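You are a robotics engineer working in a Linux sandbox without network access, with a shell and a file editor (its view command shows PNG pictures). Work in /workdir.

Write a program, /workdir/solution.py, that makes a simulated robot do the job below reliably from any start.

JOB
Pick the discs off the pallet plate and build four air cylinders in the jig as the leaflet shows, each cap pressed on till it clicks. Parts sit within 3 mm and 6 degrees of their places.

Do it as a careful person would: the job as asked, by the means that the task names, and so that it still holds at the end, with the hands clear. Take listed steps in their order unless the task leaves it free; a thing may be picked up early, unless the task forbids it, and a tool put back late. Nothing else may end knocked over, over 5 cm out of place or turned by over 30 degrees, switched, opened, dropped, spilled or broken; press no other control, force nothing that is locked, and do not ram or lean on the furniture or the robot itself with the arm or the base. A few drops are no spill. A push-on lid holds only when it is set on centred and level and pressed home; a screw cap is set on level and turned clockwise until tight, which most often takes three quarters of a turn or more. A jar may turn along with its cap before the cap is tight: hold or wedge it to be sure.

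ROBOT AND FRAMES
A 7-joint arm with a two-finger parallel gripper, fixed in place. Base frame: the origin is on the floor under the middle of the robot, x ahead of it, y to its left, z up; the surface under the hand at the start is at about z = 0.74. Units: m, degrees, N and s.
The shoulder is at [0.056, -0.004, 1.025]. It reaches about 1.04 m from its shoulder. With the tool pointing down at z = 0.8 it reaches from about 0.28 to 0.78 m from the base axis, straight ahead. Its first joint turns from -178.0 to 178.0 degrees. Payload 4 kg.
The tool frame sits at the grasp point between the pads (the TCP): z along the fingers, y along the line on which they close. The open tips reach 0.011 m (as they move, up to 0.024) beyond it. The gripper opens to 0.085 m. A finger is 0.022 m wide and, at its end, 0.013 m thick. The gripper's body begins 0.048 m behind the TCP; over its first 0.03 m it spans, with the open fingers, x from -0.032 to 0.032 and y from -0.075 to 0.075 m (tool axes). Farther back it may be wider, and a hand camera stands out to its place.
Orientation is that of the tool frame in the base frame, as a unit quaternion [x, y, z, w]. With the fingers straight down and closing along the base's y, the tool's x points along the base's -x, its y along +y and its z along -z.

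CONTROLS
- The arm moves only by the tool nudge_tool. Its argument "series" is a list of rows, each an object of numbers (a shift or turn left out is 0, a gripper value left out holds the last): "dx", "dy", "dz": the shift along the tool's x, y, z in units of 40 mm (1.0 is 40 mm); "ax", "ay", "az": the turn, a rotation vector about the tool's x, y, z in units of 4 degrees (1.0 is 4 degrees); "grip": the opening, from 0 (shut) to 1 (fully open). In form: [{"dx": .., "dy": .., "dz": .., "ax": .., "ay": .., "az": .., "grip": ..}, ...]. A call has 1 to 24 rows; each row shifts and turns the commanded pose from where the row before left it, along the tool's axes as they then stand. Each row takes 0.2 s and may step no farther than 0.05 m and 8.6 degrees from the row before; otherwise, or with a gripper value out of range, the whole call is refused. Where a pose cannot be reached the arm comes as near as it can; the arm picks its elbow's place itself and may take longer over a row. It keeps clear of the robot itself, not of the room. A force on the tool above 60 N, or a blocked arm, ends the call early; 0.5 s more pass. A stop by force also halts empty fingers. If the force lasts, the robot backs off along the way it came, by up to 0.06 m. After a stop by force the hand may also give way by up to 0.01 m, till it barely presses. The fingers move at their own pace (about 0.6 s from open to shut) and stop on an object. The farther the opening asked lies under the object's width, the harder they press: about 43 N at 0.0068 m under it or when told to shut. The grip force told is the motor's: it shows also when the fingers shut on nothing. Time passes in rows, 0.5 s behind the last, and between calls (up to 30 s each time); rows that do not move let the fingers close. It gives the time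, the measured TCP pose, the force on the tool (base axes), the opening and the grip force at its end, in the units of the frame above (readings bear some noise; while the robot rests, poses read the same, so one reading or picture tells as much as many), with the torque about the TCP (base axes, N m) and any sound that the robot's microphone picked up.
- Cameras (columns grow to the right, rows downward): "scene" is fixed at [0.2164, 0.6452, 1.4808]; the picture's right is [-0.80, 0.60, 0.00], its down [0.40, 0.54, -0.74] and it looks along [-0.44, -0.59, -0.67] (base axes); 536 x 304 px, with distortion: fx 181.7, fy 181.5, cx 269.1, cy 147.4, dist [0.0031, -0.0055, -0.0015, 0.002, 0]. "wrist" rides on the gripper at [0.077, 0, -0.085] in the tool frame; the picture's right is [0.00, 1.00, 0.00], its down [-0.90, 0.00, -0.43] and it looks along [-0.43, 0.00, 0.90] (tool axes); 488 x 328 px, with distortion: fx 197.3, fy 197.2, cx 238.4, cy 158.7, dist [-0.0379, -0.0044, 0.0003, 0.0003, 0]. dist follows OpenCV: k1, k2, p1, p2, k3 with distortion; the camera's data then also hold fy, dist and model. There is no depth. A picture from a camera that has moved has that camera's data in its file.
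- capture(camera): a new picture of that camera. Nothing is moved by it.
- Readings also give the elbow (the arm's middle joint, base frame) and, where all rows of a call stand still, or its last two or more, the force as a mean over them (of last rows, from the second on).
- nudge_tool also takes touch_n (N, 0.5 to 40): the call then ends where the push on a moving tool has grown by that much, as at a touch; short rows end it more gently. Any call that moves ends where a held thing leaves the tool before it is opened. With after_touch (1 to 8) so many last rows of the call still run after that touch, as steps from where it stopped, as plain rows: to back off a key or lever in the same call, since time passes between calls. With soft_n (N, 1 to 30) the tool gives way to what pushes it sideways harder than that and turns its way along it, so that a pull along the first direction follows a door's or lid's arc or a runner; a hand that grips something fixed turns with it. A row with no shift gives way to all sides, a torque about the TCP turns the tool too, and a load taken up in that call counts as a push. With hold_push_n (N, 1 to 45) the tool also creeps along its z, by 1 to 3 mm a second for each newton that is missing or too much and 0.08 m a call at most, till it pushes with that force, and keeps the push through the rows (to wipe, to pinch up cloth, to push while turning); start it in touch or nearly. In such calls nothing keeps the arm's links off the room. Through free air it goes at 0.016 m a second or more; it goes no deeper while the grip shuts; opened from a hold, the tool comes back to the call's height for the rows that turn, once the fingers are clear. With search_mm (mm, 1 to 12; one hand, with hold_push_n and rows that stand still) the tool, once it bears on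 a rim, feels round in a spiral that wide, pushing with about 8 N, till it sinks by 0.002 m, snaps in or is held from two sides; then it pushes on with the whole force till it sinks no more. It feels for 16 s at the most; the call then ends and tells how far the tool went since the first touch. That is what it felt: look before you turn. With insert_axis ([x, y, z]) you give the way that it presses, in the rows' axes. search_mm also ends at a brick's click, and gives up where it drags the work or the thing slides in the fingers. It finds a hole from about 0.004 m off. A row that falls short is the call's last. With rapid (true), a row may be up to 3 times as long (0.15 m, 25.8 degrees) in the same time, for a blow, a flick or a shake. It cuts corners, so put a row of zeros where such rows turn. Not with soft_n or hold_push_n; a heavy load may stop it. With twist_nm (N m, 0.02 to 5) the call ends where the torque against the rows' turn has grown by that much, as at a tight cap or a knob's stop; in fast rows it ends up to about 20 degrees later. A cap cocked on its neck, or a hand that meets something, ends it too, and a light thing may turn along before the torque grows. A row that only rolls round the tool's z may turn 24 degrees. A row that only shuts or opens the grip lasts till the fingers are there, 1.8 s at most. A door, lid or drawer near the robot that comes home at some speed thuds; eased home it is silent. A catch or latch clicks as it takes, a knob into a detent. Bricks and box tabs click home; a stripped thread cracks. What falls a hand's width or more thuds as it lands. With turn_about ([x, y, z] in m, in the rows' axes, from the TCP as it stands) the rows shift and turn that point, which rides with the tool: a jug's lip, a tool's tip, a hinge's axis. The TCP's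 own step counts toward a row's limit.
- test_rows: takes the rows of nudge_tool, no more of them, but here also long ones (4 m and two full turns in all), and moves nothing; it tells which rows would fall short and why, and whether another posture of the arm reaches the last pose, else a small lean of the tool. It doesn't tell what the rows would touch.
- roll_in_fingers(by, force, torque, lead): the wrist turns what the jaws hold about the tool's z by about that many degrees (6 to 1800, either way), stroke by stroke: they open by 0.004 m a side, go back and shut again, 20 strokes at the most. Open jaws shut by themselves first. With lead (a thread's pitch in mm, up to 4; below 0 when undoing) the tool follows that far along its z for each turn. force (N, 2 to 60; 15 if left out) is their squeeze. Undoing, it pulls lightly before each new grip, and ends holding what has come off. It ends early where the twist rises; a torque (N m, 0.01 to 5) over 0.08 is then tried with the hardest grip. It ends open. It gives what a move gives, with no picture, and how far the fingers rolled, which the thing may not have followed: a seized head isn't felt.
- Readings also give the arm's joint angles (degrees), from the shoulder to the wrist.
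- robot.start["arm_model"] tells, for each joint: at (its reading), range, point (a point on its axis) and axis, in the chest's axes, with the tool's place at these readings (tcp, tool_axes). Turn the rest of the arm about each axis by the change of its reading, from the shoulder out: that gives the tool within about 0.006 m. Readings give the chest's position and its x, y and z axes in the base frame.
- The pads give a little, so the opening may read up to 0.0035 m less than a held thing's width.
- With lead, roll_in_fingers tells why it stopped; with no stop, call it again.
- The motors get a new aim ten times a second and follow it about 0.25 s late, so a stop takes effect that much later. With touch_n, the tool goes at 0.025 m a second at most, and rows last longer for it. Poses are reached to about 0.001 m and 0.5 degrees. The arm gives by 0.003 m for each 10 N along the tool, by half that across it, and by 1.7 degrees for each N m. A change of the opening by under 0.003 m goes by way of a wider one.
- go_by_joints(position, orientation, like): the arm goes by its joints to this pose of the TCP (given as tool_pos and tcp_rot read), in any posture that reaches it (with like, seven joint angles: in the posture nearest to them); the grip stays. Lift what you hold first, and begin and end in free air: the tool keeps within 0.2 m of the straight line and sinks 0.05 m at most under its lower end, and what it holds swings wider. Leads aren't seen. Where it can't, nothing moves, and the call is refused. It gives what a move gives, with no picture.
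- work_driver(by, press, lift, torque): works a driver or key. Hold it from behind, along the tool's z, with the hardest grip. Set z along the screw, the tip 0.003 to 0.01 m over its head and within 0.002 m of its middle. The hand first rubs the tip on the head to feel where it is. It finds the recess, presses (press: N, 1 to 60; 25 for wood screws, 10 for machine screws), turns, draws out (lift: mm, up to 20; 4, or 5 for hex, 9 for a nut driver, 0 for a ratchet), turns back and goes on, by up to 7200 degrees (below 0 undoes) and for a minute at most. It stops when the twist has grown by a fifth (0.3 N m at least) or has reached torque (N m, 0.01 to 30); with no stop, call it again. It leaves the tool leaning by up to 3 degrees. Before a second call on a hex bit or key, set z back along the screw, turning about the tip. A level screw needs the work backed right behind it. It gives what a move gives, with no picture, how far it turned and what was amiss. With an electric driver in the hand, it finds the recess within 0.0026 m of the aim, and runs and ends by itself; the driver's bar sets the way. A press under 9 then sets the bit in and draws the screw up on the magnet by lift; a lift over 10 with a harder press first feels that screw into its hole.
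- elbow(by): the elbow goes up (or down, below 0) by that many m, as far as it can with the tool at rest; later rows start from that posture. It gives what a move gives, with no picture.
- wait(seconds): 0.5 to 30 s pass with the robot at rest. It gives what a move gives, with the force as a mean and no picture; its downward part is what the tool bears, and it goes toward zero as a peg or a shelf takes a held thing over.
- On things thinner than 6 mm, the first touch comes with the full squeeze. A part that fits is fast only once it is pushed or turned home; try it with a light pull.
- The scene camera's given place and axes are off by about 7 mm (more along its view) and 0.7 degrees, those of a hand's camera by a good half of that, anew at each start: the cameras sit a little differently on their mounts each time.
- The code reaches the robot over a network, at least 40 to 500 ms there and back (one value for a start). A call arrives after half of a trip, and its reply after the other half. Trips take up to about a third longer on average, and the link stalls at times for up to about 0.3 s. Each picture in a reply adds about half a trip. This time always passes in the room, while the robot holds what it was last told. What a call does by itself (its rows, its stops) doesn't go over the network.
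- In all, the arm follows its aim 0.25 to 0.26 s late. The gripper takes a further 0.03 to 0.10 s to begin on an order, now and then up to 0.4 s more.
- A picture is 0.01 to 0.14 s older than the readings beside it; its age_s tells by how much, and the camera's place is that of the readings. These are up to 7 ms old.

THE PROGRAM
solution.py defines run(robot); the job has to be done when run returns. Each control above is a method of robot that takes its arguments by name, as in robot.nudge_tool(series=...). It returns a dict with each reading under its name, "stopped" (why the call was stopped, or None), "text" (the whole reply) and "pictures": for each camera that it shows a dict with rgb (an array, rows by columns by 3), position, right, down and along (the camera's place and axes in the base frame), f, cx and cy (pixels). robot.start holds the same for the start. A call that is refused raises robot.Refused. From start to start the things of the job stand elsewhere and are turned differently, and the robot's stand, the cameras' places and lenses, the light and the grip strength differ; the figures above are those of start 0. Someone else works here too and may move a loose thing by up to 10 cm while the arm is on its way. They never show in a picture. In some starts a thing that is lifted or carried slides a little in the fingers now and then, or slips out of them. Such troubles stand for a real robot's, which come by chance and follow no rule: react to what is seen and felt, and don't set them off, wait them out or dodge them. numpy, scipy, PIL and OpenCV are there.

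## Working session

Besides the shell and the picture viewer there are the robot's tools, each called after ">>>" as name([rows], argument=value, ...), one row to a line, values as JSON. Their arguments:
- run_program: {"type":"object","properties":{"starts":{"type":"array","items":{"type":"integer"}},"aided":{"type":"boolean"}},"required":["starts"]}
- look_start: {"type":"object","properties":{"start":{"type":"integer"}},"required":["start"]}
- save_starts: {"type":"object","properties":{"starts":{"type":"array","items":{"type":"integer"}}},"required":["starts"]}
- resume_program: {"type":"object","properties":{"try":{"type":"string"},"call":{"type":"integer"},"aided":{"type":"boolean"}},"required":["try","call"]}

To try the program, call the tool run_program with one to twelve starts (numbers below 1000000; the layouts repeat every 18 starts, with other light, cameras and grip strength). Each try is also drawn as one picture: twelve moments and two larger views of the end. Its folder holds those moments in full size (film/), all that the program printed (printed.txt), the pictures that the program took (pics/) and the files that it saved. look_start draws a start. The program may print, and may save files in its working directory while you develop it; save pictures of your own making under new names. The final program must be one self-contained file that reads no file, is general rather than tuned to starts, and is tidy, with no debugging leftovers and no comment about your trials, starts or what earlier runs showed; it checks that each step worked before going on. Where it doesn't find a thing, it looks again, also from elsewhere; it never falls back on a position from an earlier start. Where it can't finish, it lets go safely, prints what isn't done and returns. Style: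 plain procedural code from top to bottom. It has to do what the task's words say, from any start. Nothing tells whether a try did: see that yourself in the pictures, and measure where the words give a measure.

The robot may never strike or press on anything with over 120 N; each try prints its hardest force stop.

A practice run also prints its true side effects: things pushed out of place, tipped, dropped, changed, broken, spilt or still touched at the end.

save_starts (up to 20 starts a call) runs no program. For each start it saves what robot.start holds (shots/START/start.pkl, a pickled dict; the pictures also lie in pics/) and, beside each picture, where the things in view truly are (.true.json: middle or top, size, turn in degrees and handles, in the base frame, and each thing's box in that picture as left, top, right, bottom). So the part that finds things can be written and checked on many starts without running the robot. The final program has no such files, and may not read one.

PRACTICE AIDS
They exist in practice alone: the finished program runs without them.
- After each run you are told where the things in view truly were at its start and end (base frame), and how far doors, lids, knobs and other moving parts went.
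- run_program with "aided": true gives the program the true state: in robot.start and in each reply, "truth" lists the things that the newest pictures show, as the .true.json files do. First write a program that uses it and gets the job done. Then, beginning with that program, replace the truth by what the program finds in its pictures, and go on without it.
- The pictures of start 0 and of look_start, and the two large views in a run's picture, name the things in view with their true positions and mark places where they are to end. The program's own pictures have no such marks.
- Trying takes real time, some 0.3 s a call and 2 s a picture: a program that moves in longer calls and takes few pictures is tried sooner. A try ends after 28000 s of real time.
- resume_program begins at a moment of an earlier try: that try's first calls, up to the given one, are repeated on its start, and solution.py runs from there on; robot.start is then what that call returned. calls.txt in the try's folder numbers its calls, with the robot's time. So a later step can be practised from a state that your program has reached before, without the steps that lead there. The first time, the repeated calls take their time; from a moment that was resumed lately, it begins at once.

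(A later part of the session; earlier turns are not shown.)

```bash
cd /workdir && cat dev/p3.py dev/p4.py
```

```text
BENCH = (-0.2, 0.42, -0.55, 0.55, TABLE)
PEGS = np.vstack([np.c_[grid([x], [-0.078, -0.026, 0.026, 0.078], [0.748]), [size] * 4]
                  for x, size in ((0.001, (0.0048, 0.006)), (0.064, (0.009, 0.011)), (0.064, (0.005, 0.016)))])
TRAY_LABELS = [(x - 0.005, x + 0.005, -0.026, 0.026) for x in (-0.088, -0.021, 0.032)]
TRAY_SCREWS = [(x - 0.004, x + 0.004, y - 0.004, y + 0.004) for x in (-0.093, 0.093) for y in (-0.103, 0.103)]
LEAFLET_SLOPE, LEAFLET_HALF, LEAFLET_DEPTH, LEAFLET_TOP = 1.88, 0.21, 0.2, 1.005


def sloped(points):
    return points + points[:, :1] * LEAFLET_SLOPE * UP


LEAFLET_EDGE = np.linspace(-0.19, 0.19, 9)
LEAFLET_LOOK = [(sloped(np.vstack([grid([0.001, 0.003], LEAFLET_EDGE, [TABLE]),
                                   grid([0.003, 0.01, 0.02, 0.04, 0.06], [-0.207, 0.207], [TABLE])])), 'green', -1),
                (grid([-0.003, -0.012], LEAFLET_EDGE, [TABLE]), 'green', 1),
                (grid([-0.003, 0.005], [-0.235, -0.22, -0.214, 0.214, 0.22, 0.235], [TABLE]), 'green', 1),
                (sloped(grid([0.002, 0.03, 0.06, 0.09], [-0.205, -0.07, 0.07, 0.205], [TABLE])), 'pale', 1)]

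MAP_CORNER, MAP_SHAPE, MAP_CELL = np.array([0.0, -0.9]), (1300, 1700), 0.001


def slab(x0, x1, y0, y1, z, step=0.002):
    return grid(np.linspace(x0, x1, int((x1 - x0) / step) + 2), np.linspace(y0, y1, int((y1 - y0) / step) + 2), [z])


def drum(radius, low, high):
    """Points on the surface of an upright cylinder."""
    turn = np.radians(np.arange(0, 360, 5))
    r, z = np.vstack([grid(np.linspace(0, radius, 12), [low, high]), grid([radius], np.linspace(low, high, 14))]).T
    return np.stack(np.broadcast_arrays(np.outer(r, np.cos(turn)), np.outer(r, np.sin(turn)), z[:, None]), -1).reshape(-1, 3)


def cells(points):
    index = np.rint((points[..., :2] - MAP_CORNER) / MAP_CELL).astype(int)
    return np.clip(index[..., 0], 0, MAP_SHAPE[0] - 1), np.clip(index[..., 1], 0, MAP_SHAPE[1] - 1)


def widened(heights, margin):
    size = 2 * round(margin / MAP_CELL) + 1
    return cv2.dilate(heights, cv2.getStructuringElement(cv2.MORPH_ELLIPSE if size < 16 else cv2.MORPH_RECT, (size, size)))


def painted(heights, points):
    heights = heights.copy()
    np.maximum.at(heights, cells(points), points[:, 2].astype(np.float32))
    return heights


def map_fixtures():
    """Height maps of the bench with the fixtures found so far, and the fixtures as convex pieces."""
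    pieces = {'jig': [slab(*JIG_BASE), slab(-0.076, 0.076, -0.076, 0.076, JIG_TOP)],
              'tray': [slab(*TRAY)] + [drum(radius, 0, tall) + (x, y, z) for x, y, z, radius, tall in PEGS]
              + [slab(*screw, TRAY[4]) for screw in TRAY_SCREWS],
              'pallet': [slab(*PALLET), slab(-0.05, 0.05, -0.115, 0.115, 0.748)],
              'leaflet': [np.minimum(sloped(slab(0, LEAFLET_DEPTH, -LEAFLET_HALF, LEAFLET_HALF, TABLE + 0.01)), LEAFLET_TOP)]}
    pieces = {name: [placed(piece, world[name]) for piece in group] for name, group in pieces.items() if name in world}
    limits = [slab(BENCH[1] if 'leaflet' in world else 0.16, 0.6, -0.7, 0.7, LEAFLET_TOP),
              slab(BENCH[0], BENCH[1], -0.85, BENCH[2] - 0.05, 0.8)]
    if 'pallet' not in world:
        limits.append(slab(-0.06, 0.14, 0.13, 0.38, 0.815))
    plates = pieces['jig'] + pieces.get('tray', [])[:1] + pieces.get('pallet', [])
    everything = sum(pieces.values(), [placed(np.vstack(limits), world['jig'])])
    for name, group in (('floor', plates), ('ground', everything)):
        heights = painted(np.full(MAP_SHAPE, TABLE, np.float32), np.vstack(group))
        world[name] = cv2.morphologyEx(heights, cv2.MORPH_CLOSE, np.ones((3, 3)))
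    for pocket in placed(POCKETS, world['jig']):
        hollow = level_grid(pocket, POCKET_RADIUS, MAP_CELL / 2)
        world['floor'][cells(hollow[np.linalg.norm(hollow - pocket, axis=-1) < POCKET_RADIUS])] = JIG_BASE[4]
    world['pieces'] = {name: [footed(piece) for piece in group[name == 'tray':]] for name, group in pieces.items()}


def footed(points):
    """A few of a piece's points, and the same ones down on what it stands on."""
    rim = points[cv2.convexHull(points[:, :2].astype(np.float32), returnPoints=False)[:, 0]]
    points = np.vstack([rim, points[::1 + len(points) // 500]])
    foot = TRAY[4] if np.ptp(points[:, :2], axis=0).max() < 0.08 else TABLE
    return np.vstack([points, points * [1, 1, 0] + foot * UP])


def hand_points(opening):
    """Points on the pads and points on the rest of the hand, in tool axes."""
    groups = []
    for block, step in zip(hand_blocks(opening), [(0.006, 0.007, 0.014)] * 2 + [(0.014, 0.014, 0.03)] * 4 + [(0.05,) * 3]):
        groups.append(grid(*[np.linspace(a, b, int(np.ceil(abs(b - a) / s)) + 1) for (a, b), s in zip(block, step)]))
    return np.vstack(groups[:2]), np.vstack(groups[2:])


def headroom(heights, points, pos, rot):
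    """For each pose, how far the tool's points could sink before they meet the map."""
    spots = pos[:, None] + points @ rot.transpose(0, 2, 1)
    return (spots[..., 2] - heights[cells(spots)]).min(1)


def obstacles(without=None):
    points = [surface(part) for part in world['parts'] if part is not without]
    return painted(world['ground'], np.vstack(points)) if points else world['ground']


def travel(robot, pos, rot, load=None):
    """Go to a pose by the lowest way that keeps the hand and its load clear."""
    heights = widened(obstacles(load), 0.012)
    points = np.vstack(hand_points(arm['opening']))
    if load:
        points = np.vstack([points, surface({**load, 'pose': load['in_hand']})[::17]])
    start, start_rot = arm['aim'], arm['aim_rot']
    spots, rots = path(start, start_rot, pos, rot, 0.01)
    effort = strain(spots, rots)
    bearable = max(effort[0], effort[-1], 0.7) + 0.05
    if abs(arm['joints'][2]) > 35:
        note(robot.elbow(by=0.3))
    if headroom(heights, points, spots, rots).min() > 0.015 and effort.max() < bearable:
        move(robot, pos, rot)
        return
    halfway = rots[len(rots) // 2]
    upright = tool_rotation(np.degrees(np.arctan2(halfway[0, 1], -halfway[1, 1])))
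    routes = []
    inward = min(start[0], pos[0], world['jig'][0] + 0.04)
    for via in ((start + pos) / 2, np.r_[inward, start[1:]], np.r_[inward, pos[1:]]):
        for via_rot in (halfway, upright, rot, start_rot):
            legs = [path(start, start_rot, via, via_rot, 0.01), path(via, via_rot, pos, rot, 0.01)]
            way, turns = (np.concatenate(pieces) for pieces in zip(*legs))
            level = (way[:, 2] - headroom(heights, points, way, turns)).max() + 0.012
            way[:, 2] = np.maximum(way[:, 2], level)
            cost = level + 0.0005 * len(way) + 2 * max(strain(way, turns).max() - bearable, 0)
            routes.append((cost, level, via, via_rot))
    _, level, via, via_rot = min(routes, key=lambda route: route[0])
    for spot, turn in ((start, start_rot), (via, via_rot), (pos, rot)):
        spot = np.r_[spot[:2], max(spot[2], level)]
        if np.abs(spot - arm['aim']).max() > 0.002 or np.abs(turn - arm['aim_rot']).max() > 0.01:
            move(robot, spot, turn)
    if level > pos[2] or np.abs(pos - arm['aim']).max() > 0.001:
        move(robot, pos, rot)


def look(robot, target, distance, earlier=(), yaw=None):
    """Take a picture of a point from a free pose, at an angle to the earlier views."""
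    options = grid(np.arange(-180, 180, 15), [-15, 0, 15, 30, 45, 60], [0, 0.3], [1, 1.25, 1.6])
    yaws, leans, offsets, stretch = options.T
    rot = tool_rotation(yaws, leans)
    sight = unit(np.stack([0 * offsets, -offsets, 1 + 0 * offsets], -1))
    toward = np.einsum('nij,nj->ni', rot @ arm['mount_rot'], sight)
    eyes = target - toward * (distance * stretch)[:, None]
    pos = eyes - rot @ (arm['mount_rot'] @ arm['mount_pos'])
    heights = obstacles()
    rays = target - toward[:, None] * np.linspace(0.035, distance, 40)[:, None]
    now = np.degrees(np.arctan2(arm['aim_rot'][1, 0], arm['aim_rot'][0, 0]))
    cost = (2 * strain(pos, rot) + 10 * (strain(pos, rot) > 0.8) + 2 * (stretch - 1) + np.abs(leans) / 90 + offsets / 2
            + np.abs(angle_between(-toward, UP) - 28) / 40
            + (np.abs(yaws - now) / 400 if yaw is None else np.abs(wrap(yaws - yaw)) / 45)
            + 5 * (rays[..., 2] < heights[cells(rays)]).any(1)
            + 100 * (headroom(widened(heights, 0.015), np.vstack(hand_points(arm['opening'])), pos, rot) < 0.016))
    for view in earlier:
        cost += 2 * ramp(angle_between(toward, unit(target - view['pos'])), 48, 0)
    best = cost.argmin()
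    if cost[best] >= 10:
        raise Trouble('no place to look from')
    travel(robot, pos[best], rot[best])
    return capture(robot)


SHAPES = {'disc': [(0.02, 0, 0.025)], 'short disc': [(0.02, 0, 0.022)],
          'piston': [(0.0145, 0, 0.006), (0.0048, 0.006, 0.031)], 'spring': [(0.0075, 0, 0.011)],
          'cap': [(0.0145, 0, 0.004), (0.02, 0.004, 0.008)]}


def frame(axis):
    """A rotation that turns z into the axis and leaves x level."""
    side = unit(np.cross(UP, axis)) if np.hypot(*axis[:2]) > 1e-6 else np.array([1.0, 0.0, 0.0])
    return np.column_stack([side, np.cross(axis, side), axis])


def surface(part):
    drums = SHAPES[part['shape']]
    points = np.vstack([drum(*piece) for piece in drums]) - drums[-1][2] / 2 * UP
    return part['pose'][:3] + points @ frame(part['pose'][3:]).T


# ---------------------------------------------------------------- parts

BORES = {'disc': (0.015, 0.025), 'short disc': (0.015, 0.022), 'spring': (0.0057, 0.011), 'cap': (0.0055, 0.008)}


def edge_table(shape):
    """Samples of a shape's edges as rows: radius, height, angle, which face (0 for a flank), length, is a bore."""
    drums, rows = SHAPES[shape], []
    rims = [(radius, z, face, 0) for radius, low, high in drums for z, face in ((low, -1), (high, 1))
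            if not any(other[0] > radius and z in other[1:] for other in drums)]
    if shape in BORES:
        rims.append((*BORES[shape], 1, 1))
    if shape in ('spring', 'cap'):
        rims.append((BORES[shape][0], 0, -1, 1))
    for radius, z, face, bore in rims:
        count = 32 if radius > 0.01 else 16
        rows += [(radius, z, 2 * np.pi * (k + 0.5) / count, face, 2 * np.pi * radius / count, bore) for k in range(count)]
    for radius, low, high in drums:
        count = int(np.ceil((high - low) / 0.003))
        rows += [(radius, low + (k + 0.5) * (high - low) / count, side, 0, (high - low) / count, 0)
                 for side in (-1, 1) for k in range(count)]
    return np.array(rows).T


EDGES = {shape: edge_table(shape).astype(np.float32) for shape in SHAPES}


def contour(shape, poses, origin, step):
    """A shape's edges as seen from a place: points just inside and outside, visible lengths, which are outline."""
    radius, z, angle, face, length, bore = EDGES[shape]
    middle = SHAPES[shape][-1][2] / 2
    axis, to_eye = unit(poses[:, 3:]), origin - poses[:, :3]
    front = unit(to_eye - dot(to_eye, axis)[:, None] * axis)
    basis = np.stack([front, np.cross(axis, front), axis], 1).astype(np.float32)
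    span, rise = (dot(to_eye, way)[:, None].astype(np.float32) for way in (front, axis))
    flank, above = face == 0, rise + middle - z
    angle = np.where(flank, angle * np.arccos(radius / np.maximum(span, radius)), angle)
    cos, sin = np.cos(angle), np.sin(angle)
    lean = span * cos - radius
    wall, lid = (lean > 0) & (bore == 0), face * above > 0
    seen = np.where(flank, span > radius, wall | lid)
    for other, low, high in SHAPES[shape]:
        t = (np.clip(z, low, high) - z) / (above + 1e-9)
        seen &= (t <= 0) | (np.hypot((1 - t) * radius * cos + t * span, (1 - t) * radius * sin) > other)
    size = np.where(flank, span, np.hypot(above, lean)) + 1e-9
    sign = np.sign(above - face * lean)
    outward, upward = np.where(flank, 1, sign * above / size), np.where(flank, 0, -sign * lean / size)
    inside, outside = (np.stack([(radius + d * outward) * cos, (radius + d * outward) * sin, z - middle + d * upward], -1)
                       @ basis + poses[:, None, :3].astype(np.float32) for d in (-step, step))
    return inside, outside, seen * length * size / np.hypot(span, rise), (flank | (wall != lid)) & (bore == 0)


def likeness(shape, cue, poses, views, width):
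    """How well the views show a part's edges, and its colour inside of them, at each pose."""
    total, weight = 0, 1e-9
    for view in views:
        origin = eye(view)[0]
        step = float(width * np.linalg.norm(poses[0, :3] - origin) / view['lens'][0])
        inside, outside, lengths, outer = contour(shape, poses, origin, step)
        inside, outside = project(view, inside), project(view, outside)
        inner, around = sample(view['shade'], inside), sample(view['shade'], outside)
        contrast = np.sqrt(dot(inner - around, inner - around))
        value = (contrast / (contrast + 0.04 + 0.09 * (inner + around)[..., 1]) - 0.25
                 + 0.5 * outer * (sample(view[cue], inside) - sample(view[cue], outside)))
        free = sample(view['free'], outside)
        total, weight = total + (lengths * free * value).sum(1), weight + max(free.mean(), 0.3)
    return total / weight / (4 * np.pi * max(SHAPES[shape])[0])


def depth_below(shape, axes):
    """How far a part's lowest point lies under its centre, for each direction of its axis."""
    drums, upward = SHAPES[shape], unit(axes)[..., 2]
    return np.max([radius * np.sqrt(1 - upward ** 2 + 1e-12) - (z - drums[-1][2] / 2) * upward
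                   for radius, low, high in drums for z in (low, high)], 0)


def fit_place(shape, cue, views, near, floor, reach, axis=UP):
    """The best pose of a part that rests on a floor with its axis as given, and its likeness."""
    def poses(spots):
        return np.c_[spots, np.tile(np.r_[floor + depth_below(shape, axis), axis], (len(spots), 1))]

    steps = np.linspace(-reach, reach, 2 * int(reach / 0.0015) + 1)
    seeds = near[:2] + grid(steps, steps)
    spot = seeds[likeness(shape, cue, poses(seeds), views, 1.5).argmax()]
    spot, value = evolve(lambda x: likeness(shape, cue, poses(x), views, 0.8),
                         spot + rng.normal(0, 0.001, (40, 2)), 0.0005, 6, 40)
    return poses(spot[None])[0], value


def fit_leaning(shape, cue, views, near, reach, floors):
    """The best pose of a part that rests in any attitude on one of the floors, and its likeness."""
    def score(poses, width):
        gaps = poses[:, 2] - depth_below(shape, poses[:, 3:]) - np.array(floors)[:, None]
        return (likeness(shape, cue, poses, views, width) + 20 * np.minimum(gaps.max(0), 0)
                - 20 * np.minimum(np.abs(gaps).min(0), 0.003) - 0.03 * (poses[:, 5] < -0.5))

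    axes = unit(rng.normal(size=(1000, 3)) + UP * rng.choice([0, 2, 6], (1000, 1)))
    seeds = np.c_[near[:2] + rng.normal(0, reach / 2, (1000, 2)), rng.choice(floors, 1000) + depth_below(shape, axes), axes]
    spread = np.repeat([0.0015, 0.15], 3)
    pose, _ = evolve(lambda x: score(x, 1.6), seeds, spread, 8, 200)
    pose[3:] = unit(pose[3:])
    pose, value = evolve(lambda x: score(x, 0.8), pose + rng.normal(size=(160, 6)) * spread / 2, spread / 4, 12, 80)
    return np.r_[pose[:3], unit(pose[3:])], value


def best_views(views, point, count=4):
    """The nearest of the views in which nothing hides a point."""
    ranked = []
    for view in views:
        ray = np.linspace(point + 0.02 * UP, view['pos'], 60)
        free = sample(view['free'], project(view, (point + 0.012 * RING)[None])).mean()
        if free > 0.7 and (ray[:, 2] > world['floor'][cells(ray)]).all() and (ray[8:, 2] > world['ground'][cells(ray[8:])]).all():
            ranked.append((np.linalg.norm(point - view['pos']) / free, len(ranked), view))
    return [view for _, _, view in sorted(ranked)[:count]]


def coil_axis(views, centre):
    """The direction of a spring's axis, from the stripes that its coils show in the views."""
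    axes, misfit = unit(rng.normal(size=(4000, 3))), 0
    patch = level_grid(np.zeros(3), 0.007, 0.00035)
    weight = np.exp(-dot(patch, patch) / 0.004 ** 2)
    for view in views:
        plane = frame(unit(centre - eye(view)[0]))
        detail = np.log(view['source'][0]['rgb'][..., 1].astype(np.float32) + 12)
        detail -= cv2.GaussianBlur(detail, (0, 0), 1.0)
        pixels = project(view, centre + patch @ plane.T).astype(np.float32)
        down, across = np.gradient(cv2.remap(detail, pixels, None, cv2.INTER_CUBIC))
        slope = down + 1j * across
        slope /= np.abs(slope) + 0.3 * np.abs(slope).mean() + 1e-9
        stripes = (weight * slope ** 2).sum() / ((weight * np.abs(slope) ** 2).sum() + 1e-9)
        misfit = misfit + np.abs(stripes - 0.7 * (axes @ plane @ [1, 1j, 0]) ** 2) ** 2
    return axes[misfit.argmin()]


def fit_part(shape, cue, views, near, reach):
    """A part of that shape near a point: upright, unless another attitude fits clearly better."""
    floors = np.unique(world['floor'][cells(near + np.vstack([0.022 * RING, 0.008 * RING]))]).astype(float)

    def resting(axis):
        return max((fit_place(shape, cue, views, near, floor, reach, axis) for floor in floors), key=lambda fit: fit[1])

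    pose, value = resting(UP)
    other, better = fit_leaning(shape, cue, views, near, reach, floors)
    least_tilt = 3
    if shape == 'spring':
        other[3:] *= np.sign(other[5])
        least_tilt, coils = 15, coil_axis(views, pose[:3])
        if abs(coils[2]) < 0.55:
            (pose, value), better = resting(unit(coils * [1, 1, 0])), 0
    if better > value + (0.04 if angle_between(other[3:], UP) > least_tilt else 0.1):
        pose, value = other, better
    return {'shape': shape, 'pose': pose, 'likeness': value}


def stains(views, cue, solids, region, radius):
    """Places in a region of the bench at which the views agree on a colour that the solids don't explain."""
    (x0, y0), (x1, y1) = region
    xs, ys = np.arange(x0, x1, 0.002), np.arange(y0, y1, 0.002)
    points = grid(xs, ys, [0]).reshape(len(xs), len(ys), 3)
    points[..., 2] = world['floor'][cells(points)] + 0.005
    votes, seen, most = 0, 0, 1e-6
    for view in views:
        pixels = project(view, points.astype(np.float32))
        weight = np.linalg.norm(points - view['pos'], axis=-1) ** -3
        mask = weight * sample(view['free'] * (1 - covered(view, solids)), pixels)
        votes, seen = votes + mask * sample(view[cue], pixels), seen + mask
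        most = most + weight * sample(view['free'], pixels)
    votes, seen = (cv2.GaussianBlur(layer / most, (0, 0), radius / 0.004) for layer in (votes, seen))
    share = votes / (seen + 0.1) * on_bench(points)
    size = 2 * int(radius / 0.002) + 1
    peaks = (share > 0.3) & (share == cv2.dilate(share, np.ones((size, size))))
    order = np.argsort(-share[peaks])
    return zip(points[peaks][order], share[peaks][order])


def on_bench(points, margin=0.012):
    x, y, yaw = world['jig']
    local = (points - [x, y, 0]) @ Rotation.from_rotvec(yaw * UP, degrees=True).as_matrix()
    return ((local[..., :2] > np.add(BENCH[0:3:2], margin)) & (local[..., :2] < np.subtract(BENCH[1:4:2], margin))).all(-1)
```

```bash
cd /workdir && cat dev/p5.py dev/p6.py
```

```text
NESTS = grid([-0.031, 0.031], [-0.063, 0.063], [0.786])
STEPS = {'disc': 0, 'short disc': 0, 'piston': 1, 'spring': 2, 'cap': 3}
CUES = {'red': 'red', 'black': 'black', 'silver': 'plain', 'blue': 'blue'}


def height(shape):
    return SHAPES[shape][-1][2]


def tint(shape, pose, views):
    """Whether a disc or piston at that pose is red, black or silver."""
    inside = np.outer(np.linspace(-0.004, 0.008, 5), pose[3:]) if shape == 'piston' else 0.014 * RING @ frame(pose[3:]).T
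    red, green, _ = np.median([sample(view['tone'], project(view, pose[:3] + inside[None]))[0] for view in views], (0, 1))
    return 'red' if red - green > 0.35 else 'black' if green < (4.25 if shape == 'piston' else 3.9) else 'silver'


def overlap(part, other):
    """Whether a part can't be there beside another one."""
    reach = max(SHAPES[part['shape']][0][0], SHAPES[other['shape']][0][0])
    return (np.linalg.norm(part['pose'][:2] - other['pose'][:2]) < reach
            and ('built' not in other or STEPS[other['shape']] == STEPS[part['shape']]))


def disc_shape(colour):
    return 'short disc' if colour == 'black' else 'disc'


def pallet_discs(views, region, reach):
    """The discs that seem to stand on the pallet, within reach of its nests."""
    found = []
    for nest in placed(NESTS, world['pallet']):
        close = best_views(views, nest + 0.02 * UP)
        if close and (region[0] - reach < nest[:2]).all() and (nest[:2] < region[1] + reach).all():
            pose = max((fit_place('disc', cue, close, nest, nest[2], reach) for cue in ('red', 'black', 'plain')),
                       key=lambda fit: fit[1])[0]
            colour = tint('disc', pose, close)
            floor = nest[2] if np.linalg.norm(pose[:2] - nest[:2]) < 0.005 else PALLET[4]
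            pose, value = fit_place(disc_shape(colour), CUES[colour], close, pose, floor, 0.003)
            found.append({'shape': disc_shape(colour), 'colour': colour, 'pose': pose, 'likeness': value})
    return found


def find_parts(views, region, on_jig=False):
    """Replace what is known of the loose parts in a region by what the views show."""
    low, high = np.array(region)
    parts = [part for part in world['parts'] if 'built' in part
             or (part['pose'][:2] < low + 0.01).any() or (part['pose'][:2] > high - 0.01).any()]

    def add(candidates, least):
        for part in sorted(candidates, key=lambda part: -part['likeness']):
            if part['likeness'] > least and not any(overlap(part, other) for other in parts):
                parts.append(part)

    def spots(cue, radius):
        if cue == 'odd':
            fixtures = [name for name in world['pieces'] if not (on_jig and name == 'jig')]
            known = [part for part in parts if not (on_jig and 'built' in part)]
        else:
            fixtures, known = ['leaflet'], [part for part in parts if part['colour'] == cue]
        solids = [piece for name in fixtures for piece in world['pieces'][name]] + [surface(part)[::7] for part in known]
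        return [(spot, share, best_views(views, spot)) for spot, share in stains(views, cue, solids, region, radius)
                if best_views(views, spot)]

    def disc_missing():
        return sum(STEPS[part['shape']] == 0 for part in parts) < 4

    for reach, least in ((0.005, 0.17), (0.045, 0.21)):
        if disc_missing() and (reach < 0.01 or world['disc_lost']):
            add(pallet_discs(views, (low, high), reach), least)
    for shape, colour in (('cap', 'blue'), ('disc', 'red')):
        add([{**fit_part(shape, colour, close, spot, 0.008), 'colour': colour} for spot, _, close in spots(colour, 0.02)], 0.22)
    for spot, share, close in spots('odd', 0.02) if disc_missing() else []:
        colour = tint('disc', np.r_[spot + 0.007 * UP, UP], close)
        if share > 0.45:
            add([{**fit_part(disc_shape(colour), 'odd', close, spot, 0.01), 'colour': colour, 'share': share}], 0.25)
    candidates = []
    for spot, share, close in spots('odd', 0.008):
        if np.linalg.norm(placed(PEGS[:, :3], world['tray'])[:, :2] - spot[:2], axis=1).min() < 0.006:
            continue
        piston = fit_part('piston', 'odd', close, spot, 0.008)
        candidates.append({**piston, 'colour': tint('piston', piston['pose'], close), 'share': share})
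        if share > 0.55 and piston['likeness'] < 0.3:
            spring = fit_part('spring', 'odd', close, spot, 0.005)
            candidates.append({**spring, 'colour': 'silver', 'share': share,
                               'likeness': spring['likeness'] + min(share - 0.78, 0) / 2})
    add([part for part in candidates if part['colour'] != 'red'], 0.19)
    world['parts'] = parts


def changes(view, earlier):
    """Where a view of the jig differs from an earlier one from the same place."""
    corners = level_grid(np.r_[world['jig'][:2], JIG_TOP + 0.01], 0.06, 0.06).reshape(-1, 3)
    warp = cv2.findHomography(project(earlier, corners), project(view, corners))[0]
    before = cv2.warpPerspective(earlier['tone'], warp, view['free'].shape[::-1], borderMode=cv2.BORDER_REPLICATE)
    before += np.median((view['tone'] - before)[covered(view, world['pieces']['jig']) > 0], 0)
    square = np.ones((3, 3))
    excess = np.maximum(view['tone'] - cv2.dilate(before, square), cv2.erode(before, square) - view['tone']).max(2)
    return cv2.morphologyEx(ramp(excess, 0.05, 0.15), cv2.MORPH_CLOSE, square)


def bench_point(x, y):
    """A point on the bench, given from the middle of the jig."""
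    return placed([(x, y, 0.755)], world['jig'])[0]


def pictures(robot, stops, distance):
    """Views of points (x, y from the jig, camera's yaw), as far as they can be had."""
    views = []
    for x, y, yaw in stops:
        try:
            views.append(look(robot, bench_point(x, y), distance, yaw=yaw))
        except Trouble:
            regain(robot)
    return views


def look_round(robot, target, distance, count):
    """Views of a point from several sides."""
    views = []
    for _ in range(count):
        views.append(look(robot, target, distance, views))
    return views


def locate(robot, name, marks, views, region, stops):
    """Find a fixture in the views, or else in further ones."""
    for attempt in range(4):
        pose, value = find_fixture(views, marks, region)
        if value > 0.55:
            world[name] = pose
            return
        views += pictures(robot, stops + rng.normal(0, [0.04, 0.1, 25], (len(stops), 3)), 0.3)
    raise Trouble(f'the {name} was not found')


def find_jig(robot):
    """Find the jig from high up, then set the camera's mount right on views of it from all round."""
    views = []
    for shift, yaw in ((0, -90), (0, 90), (0.2, 90), (-0.2, -90), (0.2, -60), (-0.2, 60)):
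        move(robot, HOME + [0, shift, 0], tool_rotation(yaw))
        views.append(capture(robot))
        world['jig'], value = find_fixture(views, JIG_LOOK, ([0.3, -0.35, -30], [0.85, 0.35, 30]))
        if len(views) > 1 and value > 0.42:
            break
    else:
        raise Trouble('the jig was not found')
    map_fixtures()
    for attempt in range(3):
        views = [look(robot, bench_point(0, 0), distance + 0.02 * attempt, yaw=yaw)
                 for yaw, distance in ((90, 0.27), (115, 0.19), (50, 0.19), (0, 0.19), (-60, 0.27), (-115, 0.19))]
        if calibrate(views):
            world['before'] = [views[k] for k in (1, 3, 5)]
            return views
    raise Trouble('the views of the jig do not agree')


def survey(robot):
    """Find the fixtures and the parts."""
    near_strip = np.array([(-0.03, -0.44, 90), (-0.03, -0.29, 90), (-0.05, -0.14, 90), (-0.03, 0.13, 90), (0.03, 0.28, 90)])
    views = find_jig(robot) + pictures(robot, near_strip, 0.25)
    jig = world['jig']
    around = jig - [0.3, 0.6, 30], jig + [0.4, 0.6, 30]
    locate(robot, 'tray', TRAY_LOOK, views, around, near_strip[:3])
    locate(robot, 'pallet', PALLET_LOOK, views, around, near_strip[3:])
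    locate(robot, 'leaflet', LEAFLET_LOOK, views, (jig + [0.1, -0.3, -20], jig + [0.35, 0.3, 20]), near_strip[2:])
    map_fixtures()
    views = [make_view(*view['source']) for view in views]
    views += pictures(robot, [(0.1, 0.1, -90), (0.1, -0.12, -90), (0.05, -0.26, -90), (0.05, -0.4, -90),
                              (0.27, -0.3, -30), (0.27, -0.45, 30)], 0.24)
    find_parts(views, (jig[:2] + BENCH[0:3:2], jig[:2] + [BENCH[1], 0.4]))


def search_bench(robot):
    """Look over the whole bench anew, from other places than before."""
    stops = [(x, y, yaw) for yaw, x, ys in ((90, -0.08, (-0.45, -0.3, -0.15, 0.05, 0.25, 0.45)), (-90, 0.1, (0.45, 0.25, 0.05, -0.15, -0.3, -0.45)))
             for y in ys] + [(0.28, -0.3, -30), (0.28, -0.45, 30), (0.28, 0.42, 0)]
    views = pictures(robot, stops + rng.normal(0, [0.02, 0.03, 20], (len(stops), 3)), 0.23)
    find_parts(views, (world['jig'][:2] + BENCH[0:3:2], world['jig'][:2] + BENCH[1:4:2]))


def search_near(robot, point, distance, half, count=3):
    """Look at a place from several sides and find the parts round it."""
    find_parts(look_round(robot, point, distance, count), (point[:2] - half, point[:2] + half))


# ---------------------------------------------------------------- picking up and setting down

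# Where a part is gripped (radius, from and to above its foot), and the fingertips' height above its foot for fitting it.
HANDLES = {'disc': (0.02, 0.0, 0.025, 0.011), 'short disc': (0.02, 0.0, 0.022, 0.010),
           'piston': (0.0048, 0.008, 0.031, 0.023), 'spring': (0.0075, 0.0, 0.011, 0.0035),
           'cap': (0.02, 0.004, 0.008, 0.0015)}
LEAST_LEAN, MOST_LEAN = -35, 62


def loose_parts():
    return [part for part in world['parts'] if 'built' not in part]


def forget(part):
    world['parts'] = [other for other in world['parts'] if other is not part]


def clearance(heights, openings, pos, rot, margin):
    """For each pose, how far the hand could sink at any of the openings, with a margin to the sides."""
    pads, rest = (np.vstack(group) for group in zip(*map(hand_points, openings)))
    return np.minimum(headroom(widened(heights, margin), pads, pos, rot),
                      headroom(widened(heights, margin + 0.006), rest, pos, rot) - 0.003)


def plan_grasp(part, daring):
    """The best grasp across a part; a direct one holds it as it is needed for fitting."""
    shape, centre, axis = part['shape'], part['pose'][:3], part['pose'][3:]
    radius, low, high, tips = HANDLES[shape]
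    foot, tilt = centre - axis * height(shape) / 2, angle_between(axis, UP)
    yaw, lean, offset = grid(np.arange(-180, 180, 7.5), np.arange(-180, 180, 10), np.linspace(-0.008, 0.008, 5)).T
    rot = frame(axis) @ tool_rotation(yaw, lean)
    direct = (lean == 0) & (tilt < (1 if shape == 'spring' else 40))
    between = np.where(direct[:, None], foot + tips * axis, foot + (low + high) / 2 * axis + 0.006 * rot[..., 2])
    pos = between + offset[:, None] * rot[..., 0] - tip_depth(2 * radius) * rot[..., 2]
    effort = strain(pos, rot)
    keep = (rot[:, 2, 2] < -0.4) & (np.abs(rot[:, 2, 1]) < 0.5) & (effort < 1.1) & (np.abs(lean) < 180)
    pos, rot, lean, direct, effort = (values[keep] for values in (pos, rot, lean, direct, effort))
    if shape == 'spring':
        lean = wrap(2 * lean - 30) / 2 + 15
    body = surface(part)
    heights = painted(obstacles(part), body[np.linalg.norm(np.cross(body - centre, axis), axis=1) > radius + 0.001])
    handle = foot + np.linspace(low, high, 12)[:, None] * axis
    plans = []
    for gap in (0.0035, 0.007):
        openings = 2 * radius + np.array([0, gap, 2 * gap])
        lifted = pos + np.maximum(0.001 - clearance(heights, openings, pos, rot, 0.001), 0)[:, None] * UP
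        across, _, along = ((handle - lifted[:, None]) @ rot).transpose(2, 0, 1)
        bite = np.minimum(0.011 - np.abs(across), tip_depth(2 * radius) - along).max(1)
        corners = lifted[:, None] + grid([-0.011, 0.011], [0], [tip_depth(2 * radius)]) @ rot.transpose(0, 2, 1)
        drop = np.maximum(-dot(corners - foot, axis).min(1), 0)
        cost = (np.where(direct, 0, 4 + np.abs(lean - np.clip(lean, LEAST_LEAN, MOST_LEAN)) / 10 + drop / 0.004)
                + 2 * effort + 8 * ramp(effort, 0.75, 1.1) + 6 * ramp(bite, 0.006, 0.001) + 100 * (bite < 0.0012)
                + np.abs(across).min(1) / 0.008 + 3 * np.abs(rot[:, 2, 1]) + (1 + rot[:, 2, 2]) + 0.8 * (gap < 0.005)
                + sum(0.7 * (clearance(heights, openings[::2], lifted, rot, margin) < 0) for margin in (0.002, 0.004, 0.007))
                + angle_between(rot[..., 0], arm['aim_rot'][:, 0]) / 400 + daring * rng.random(len(pos)))
        best = cost.argmin() if len(cost) else None
        if best is not None and cost[best] < 100:
            plans.append({'cost': cost[best], 'pos': lifted[best], 'rot': rot[best], 'opening': openings[2],
                          'direct': direct[best], 'bite': bite[best]})
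    return min(plans, key=lambda plan: plan['cost'], default=None)


def holds(part):
    return abs(arm['opening'] - 2 * HANDLES[part['shape']][0]) < 0.0025


def pick(robot, part, grasp):
    """Grip a part and lift it."""
    pos, rot = grasp['pos'], grasp['rot']
    width = 2 * HANDLES[part['shape']][0]
    above = pos + (surface(part)[:, 2].max() - (pos + tip_depth(width) * rot[:, 2])[2] + 0.014) * UP
    grip(robot, grasp['opening'])
    travel(robot, above, rot)
    if move(robot, pos, rot, 0.003, touch=3):
        if arm['pos'][2] > pos[2] + 0.003:
            raise Trouble('the fingers met something on the way down')
        move(robot, arm['aim'] + 0.001 * UP, rot)
    grip(robot, width - 0.0075)
    if not holds(part):
        grip(robot, grasp['opening'])
        raise Trouble('the fingers did not close on the part')
    centre, axis = (part['pose'][:3] - arm['pos']) @ arm['rot'], part['pose'][3:] @ arm['rot']
    part['in_hand'], arm['load'] = np.r_[centre * [1, 0, 1], unit(axis * [1, 0, 1])], part
    move(robot, pos + 0.02 * UP, rot, 0.01)


def let_go(robot, part):
    """Open the fingers, note where the part was left and rise clear of it."""
    held = part['in_hand']
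    part['pose'], arm['load'] = np.r_[arm['pos'] + arm['rot'] @ held[:3], arm['rot'] @ held[3:]], None
    grip(robot, 2 * HANDLES[part['shape']][0] + 0.012)
    move(robot, arm['aim'] + 0.03 * UP, step=0.015)


def set_down(robot, part):
    """Stand the held part on a clear patch of the mat, as upright as the hand can turn it."""
    heights, held = obstacles(part), part['in_hand']
    room = cv2.distanceTransform((heights < TABLE + 0.001).astype(np.uint8), cv2.DIST_L2, 5) * MAP_CELL
    spots = grid(np.arange(0.3, 0.8, 0.02), np.arange(-0.6, 0.6, 0.02), [TABLE])
    spots = spots[on_bench(spots, 0.045) & (room[cells(spots)] > 0.035)]
    merit = (np.linalg.norm((spots - arm['pos'])[:, :2], axis=1) / 0.25 + 3 * ramp(room[cells(spots)], 0.07, 0.035)
             + 10 * strain(spots + 0.03 * UP, np.tile(tool_rotation(0), (len(spots), 1, 1))) + ~on_bench(spots, 0.08))
    index, yaw, lean = grid(np.argsort(merit)[:150:5], np.arange(-180, 180, 15), np.linspace(LEAST_LEAN, MOST_LEAN, 21)).T
    rot, index = tool_rotation(yaw, lean), index.astype(int)
    axis = rot @ held[3:]
    tilt = angle_between(np.abs(axis) if part['shape'] == 'spring' else axis, UP)
    pos = spots[index] + depth_below(part['shape'], axis)[:, None] * UP - rot @ held[:3]
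    width = 2 * HANDLES[part['shape']][0]
    drop = np.maximum(-clearance(heights, [width, width + 0.012], pos, rot, 0.006), 0)
    effort = strain(pos, rot)
    best = np.argmin(merit[index] + tilt / 6 + drop / 0.003 + 2 * effort + 20 * (effort > 0.8)
                     + angle_between(rot[..., 0], arm['aim_rot'][:, 0]) / 180)
    pos, rot = pos[best] + drop[best] * UP, rot[best]
    travel(robot, pos + 0.016 * UP, rot, part)
    move(robot, pos - 0.008 * UP, rot, 0.002, touch=3)
    let_go(robot, part)
    part['pose'][2:] = np.r_[TABLE + height(part['shape']) / 2, UP]


def regain(robot):
    """Rise from where the hand is, and bring a twisted arm back into its usual posture."""
    for rise in (0.02, 0.03):
        with suppress(Trouble):
            move(robot, arm['aim'] + rise * UP, step=0.015)
    if arm['joints'][5] < 0 or np.abs(arm['joints'][[2, 4]]).max() > 100:
        with suppress(Trouble):
            move(robot, np.r_[min(arm['aim'][0], world['jig'][0] + 0.1), arm['aim'][1], max(arm['aim'][2], HOME[2])])
        go_home(robot)


def recover(robot):
    """After a trouble: set down what is still held, or look for what has fallen."""
    part, where = arm['load'], arm['pos']
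    regain(robot)
    if part and holds(part):
        set_down(robot, part)
    elif part:
        arm['load'] = None
        forget(part)
        world['disc_lost'] = STEPS[part['shape']] == 0
        grip(robot, FULL_OPENING)
        search_near(robot, np.r_[where[:2], 0.755], 0.22, 0.14)
        if np.abs(where[:2] - world['jig'][:2]).max() < 0.15:
            check_jig(robot)


def inspect(robot, part):
    """Look closely at a part; gives it as it is now seen, or None if it isn't there."""
    centre = part['pose'][:3]
    grip(robot, FULL_OPENING)
    if np.abs(centre[:2] - world['jig'][:2]).max() < 0.08:
        check_jig(robot)
    else:
        search_near(robot, centre, 0.16, 0.06, 2 if centre[2] > PALLET[4] else 3)
    alike = [other for other in loose_parts() if (other['shape'], other['colour']) == (part['shape'], part['colour'])
             and np.linalg.norm(other['pose'][:2] - centre[:2]) < 0.04]
    return min(alike, key=lambda other: np.linalg.norm(other['pose'][:3] - centre), default=None)


def set_aside(robot, part, daring):
    """Move a part that is in the way to a clear patch."""
    part = inspect(robot, part)
    grasp = part and plan_grasp(part, daring)
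    if grasp:
        pick(robot, part, grasp)
        set_down(robot, part)


def search(robot, shape, daring):
    """Look for a missing part: under the caps that lie aslant, all over the bench and on the jig."""
    covers = [part for part in loose_parts() if part['shape'] == 'cap' and part['pose'][5] < 0.99]
    world['searches'] += 1
    world['disc_lost'] = STEPS[shape] == 0
    if shape == 'spring' and covers and world['searches'] > 1:
        set_aside(robot, covers[0], daring)
        search_near(robot, covers[0]['pose'][:3], 0.16, 0.06)
    else:
        grip(robot, FULL_OPENING)
        search_bench(robot)
        check_jig(robot)


def take(robot, shape, colour, daring, first):
    """Try to get a part of that kind into the hand, held for fitting; gives it, or None if more has to be done."""
    def promise(part):
        return part['likeness'] - 0.1 * sum(np.linalg.norm(part['pose'][:2] - spot) < 0.008 for spot in world['tried'])

    part = max((part for part in first or loose_parts() if (part['shape'], part['colour']) == (shape, colour)), key=promise, default=None)
    if not part or promise(part) < 0:
        search(robot, shape, daring)
        return None
    last_seen = part['pose'][:3]
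    part = inspect(robot, part)
    if not part:
        search_near(robot, last_seen, 0.23, 0.13)
        world['tried'].append(last_seen[:2])
        return None
    world['tried'].append(part['pose'][:2])
    grasp = plan_grasp(part, daring)
    if not grasp:
        others = [other for other in loose_parts() if other is not part]
        set_aside(robot, min(others, key=lambda other: np.linalg.norm(other['pose'][:3] - last_seen), default=part), daring)
        return None
    pick(robot, part, grasp)
    if grasp['direct']:
        return part
    set_down(robot, part)
    return None
```

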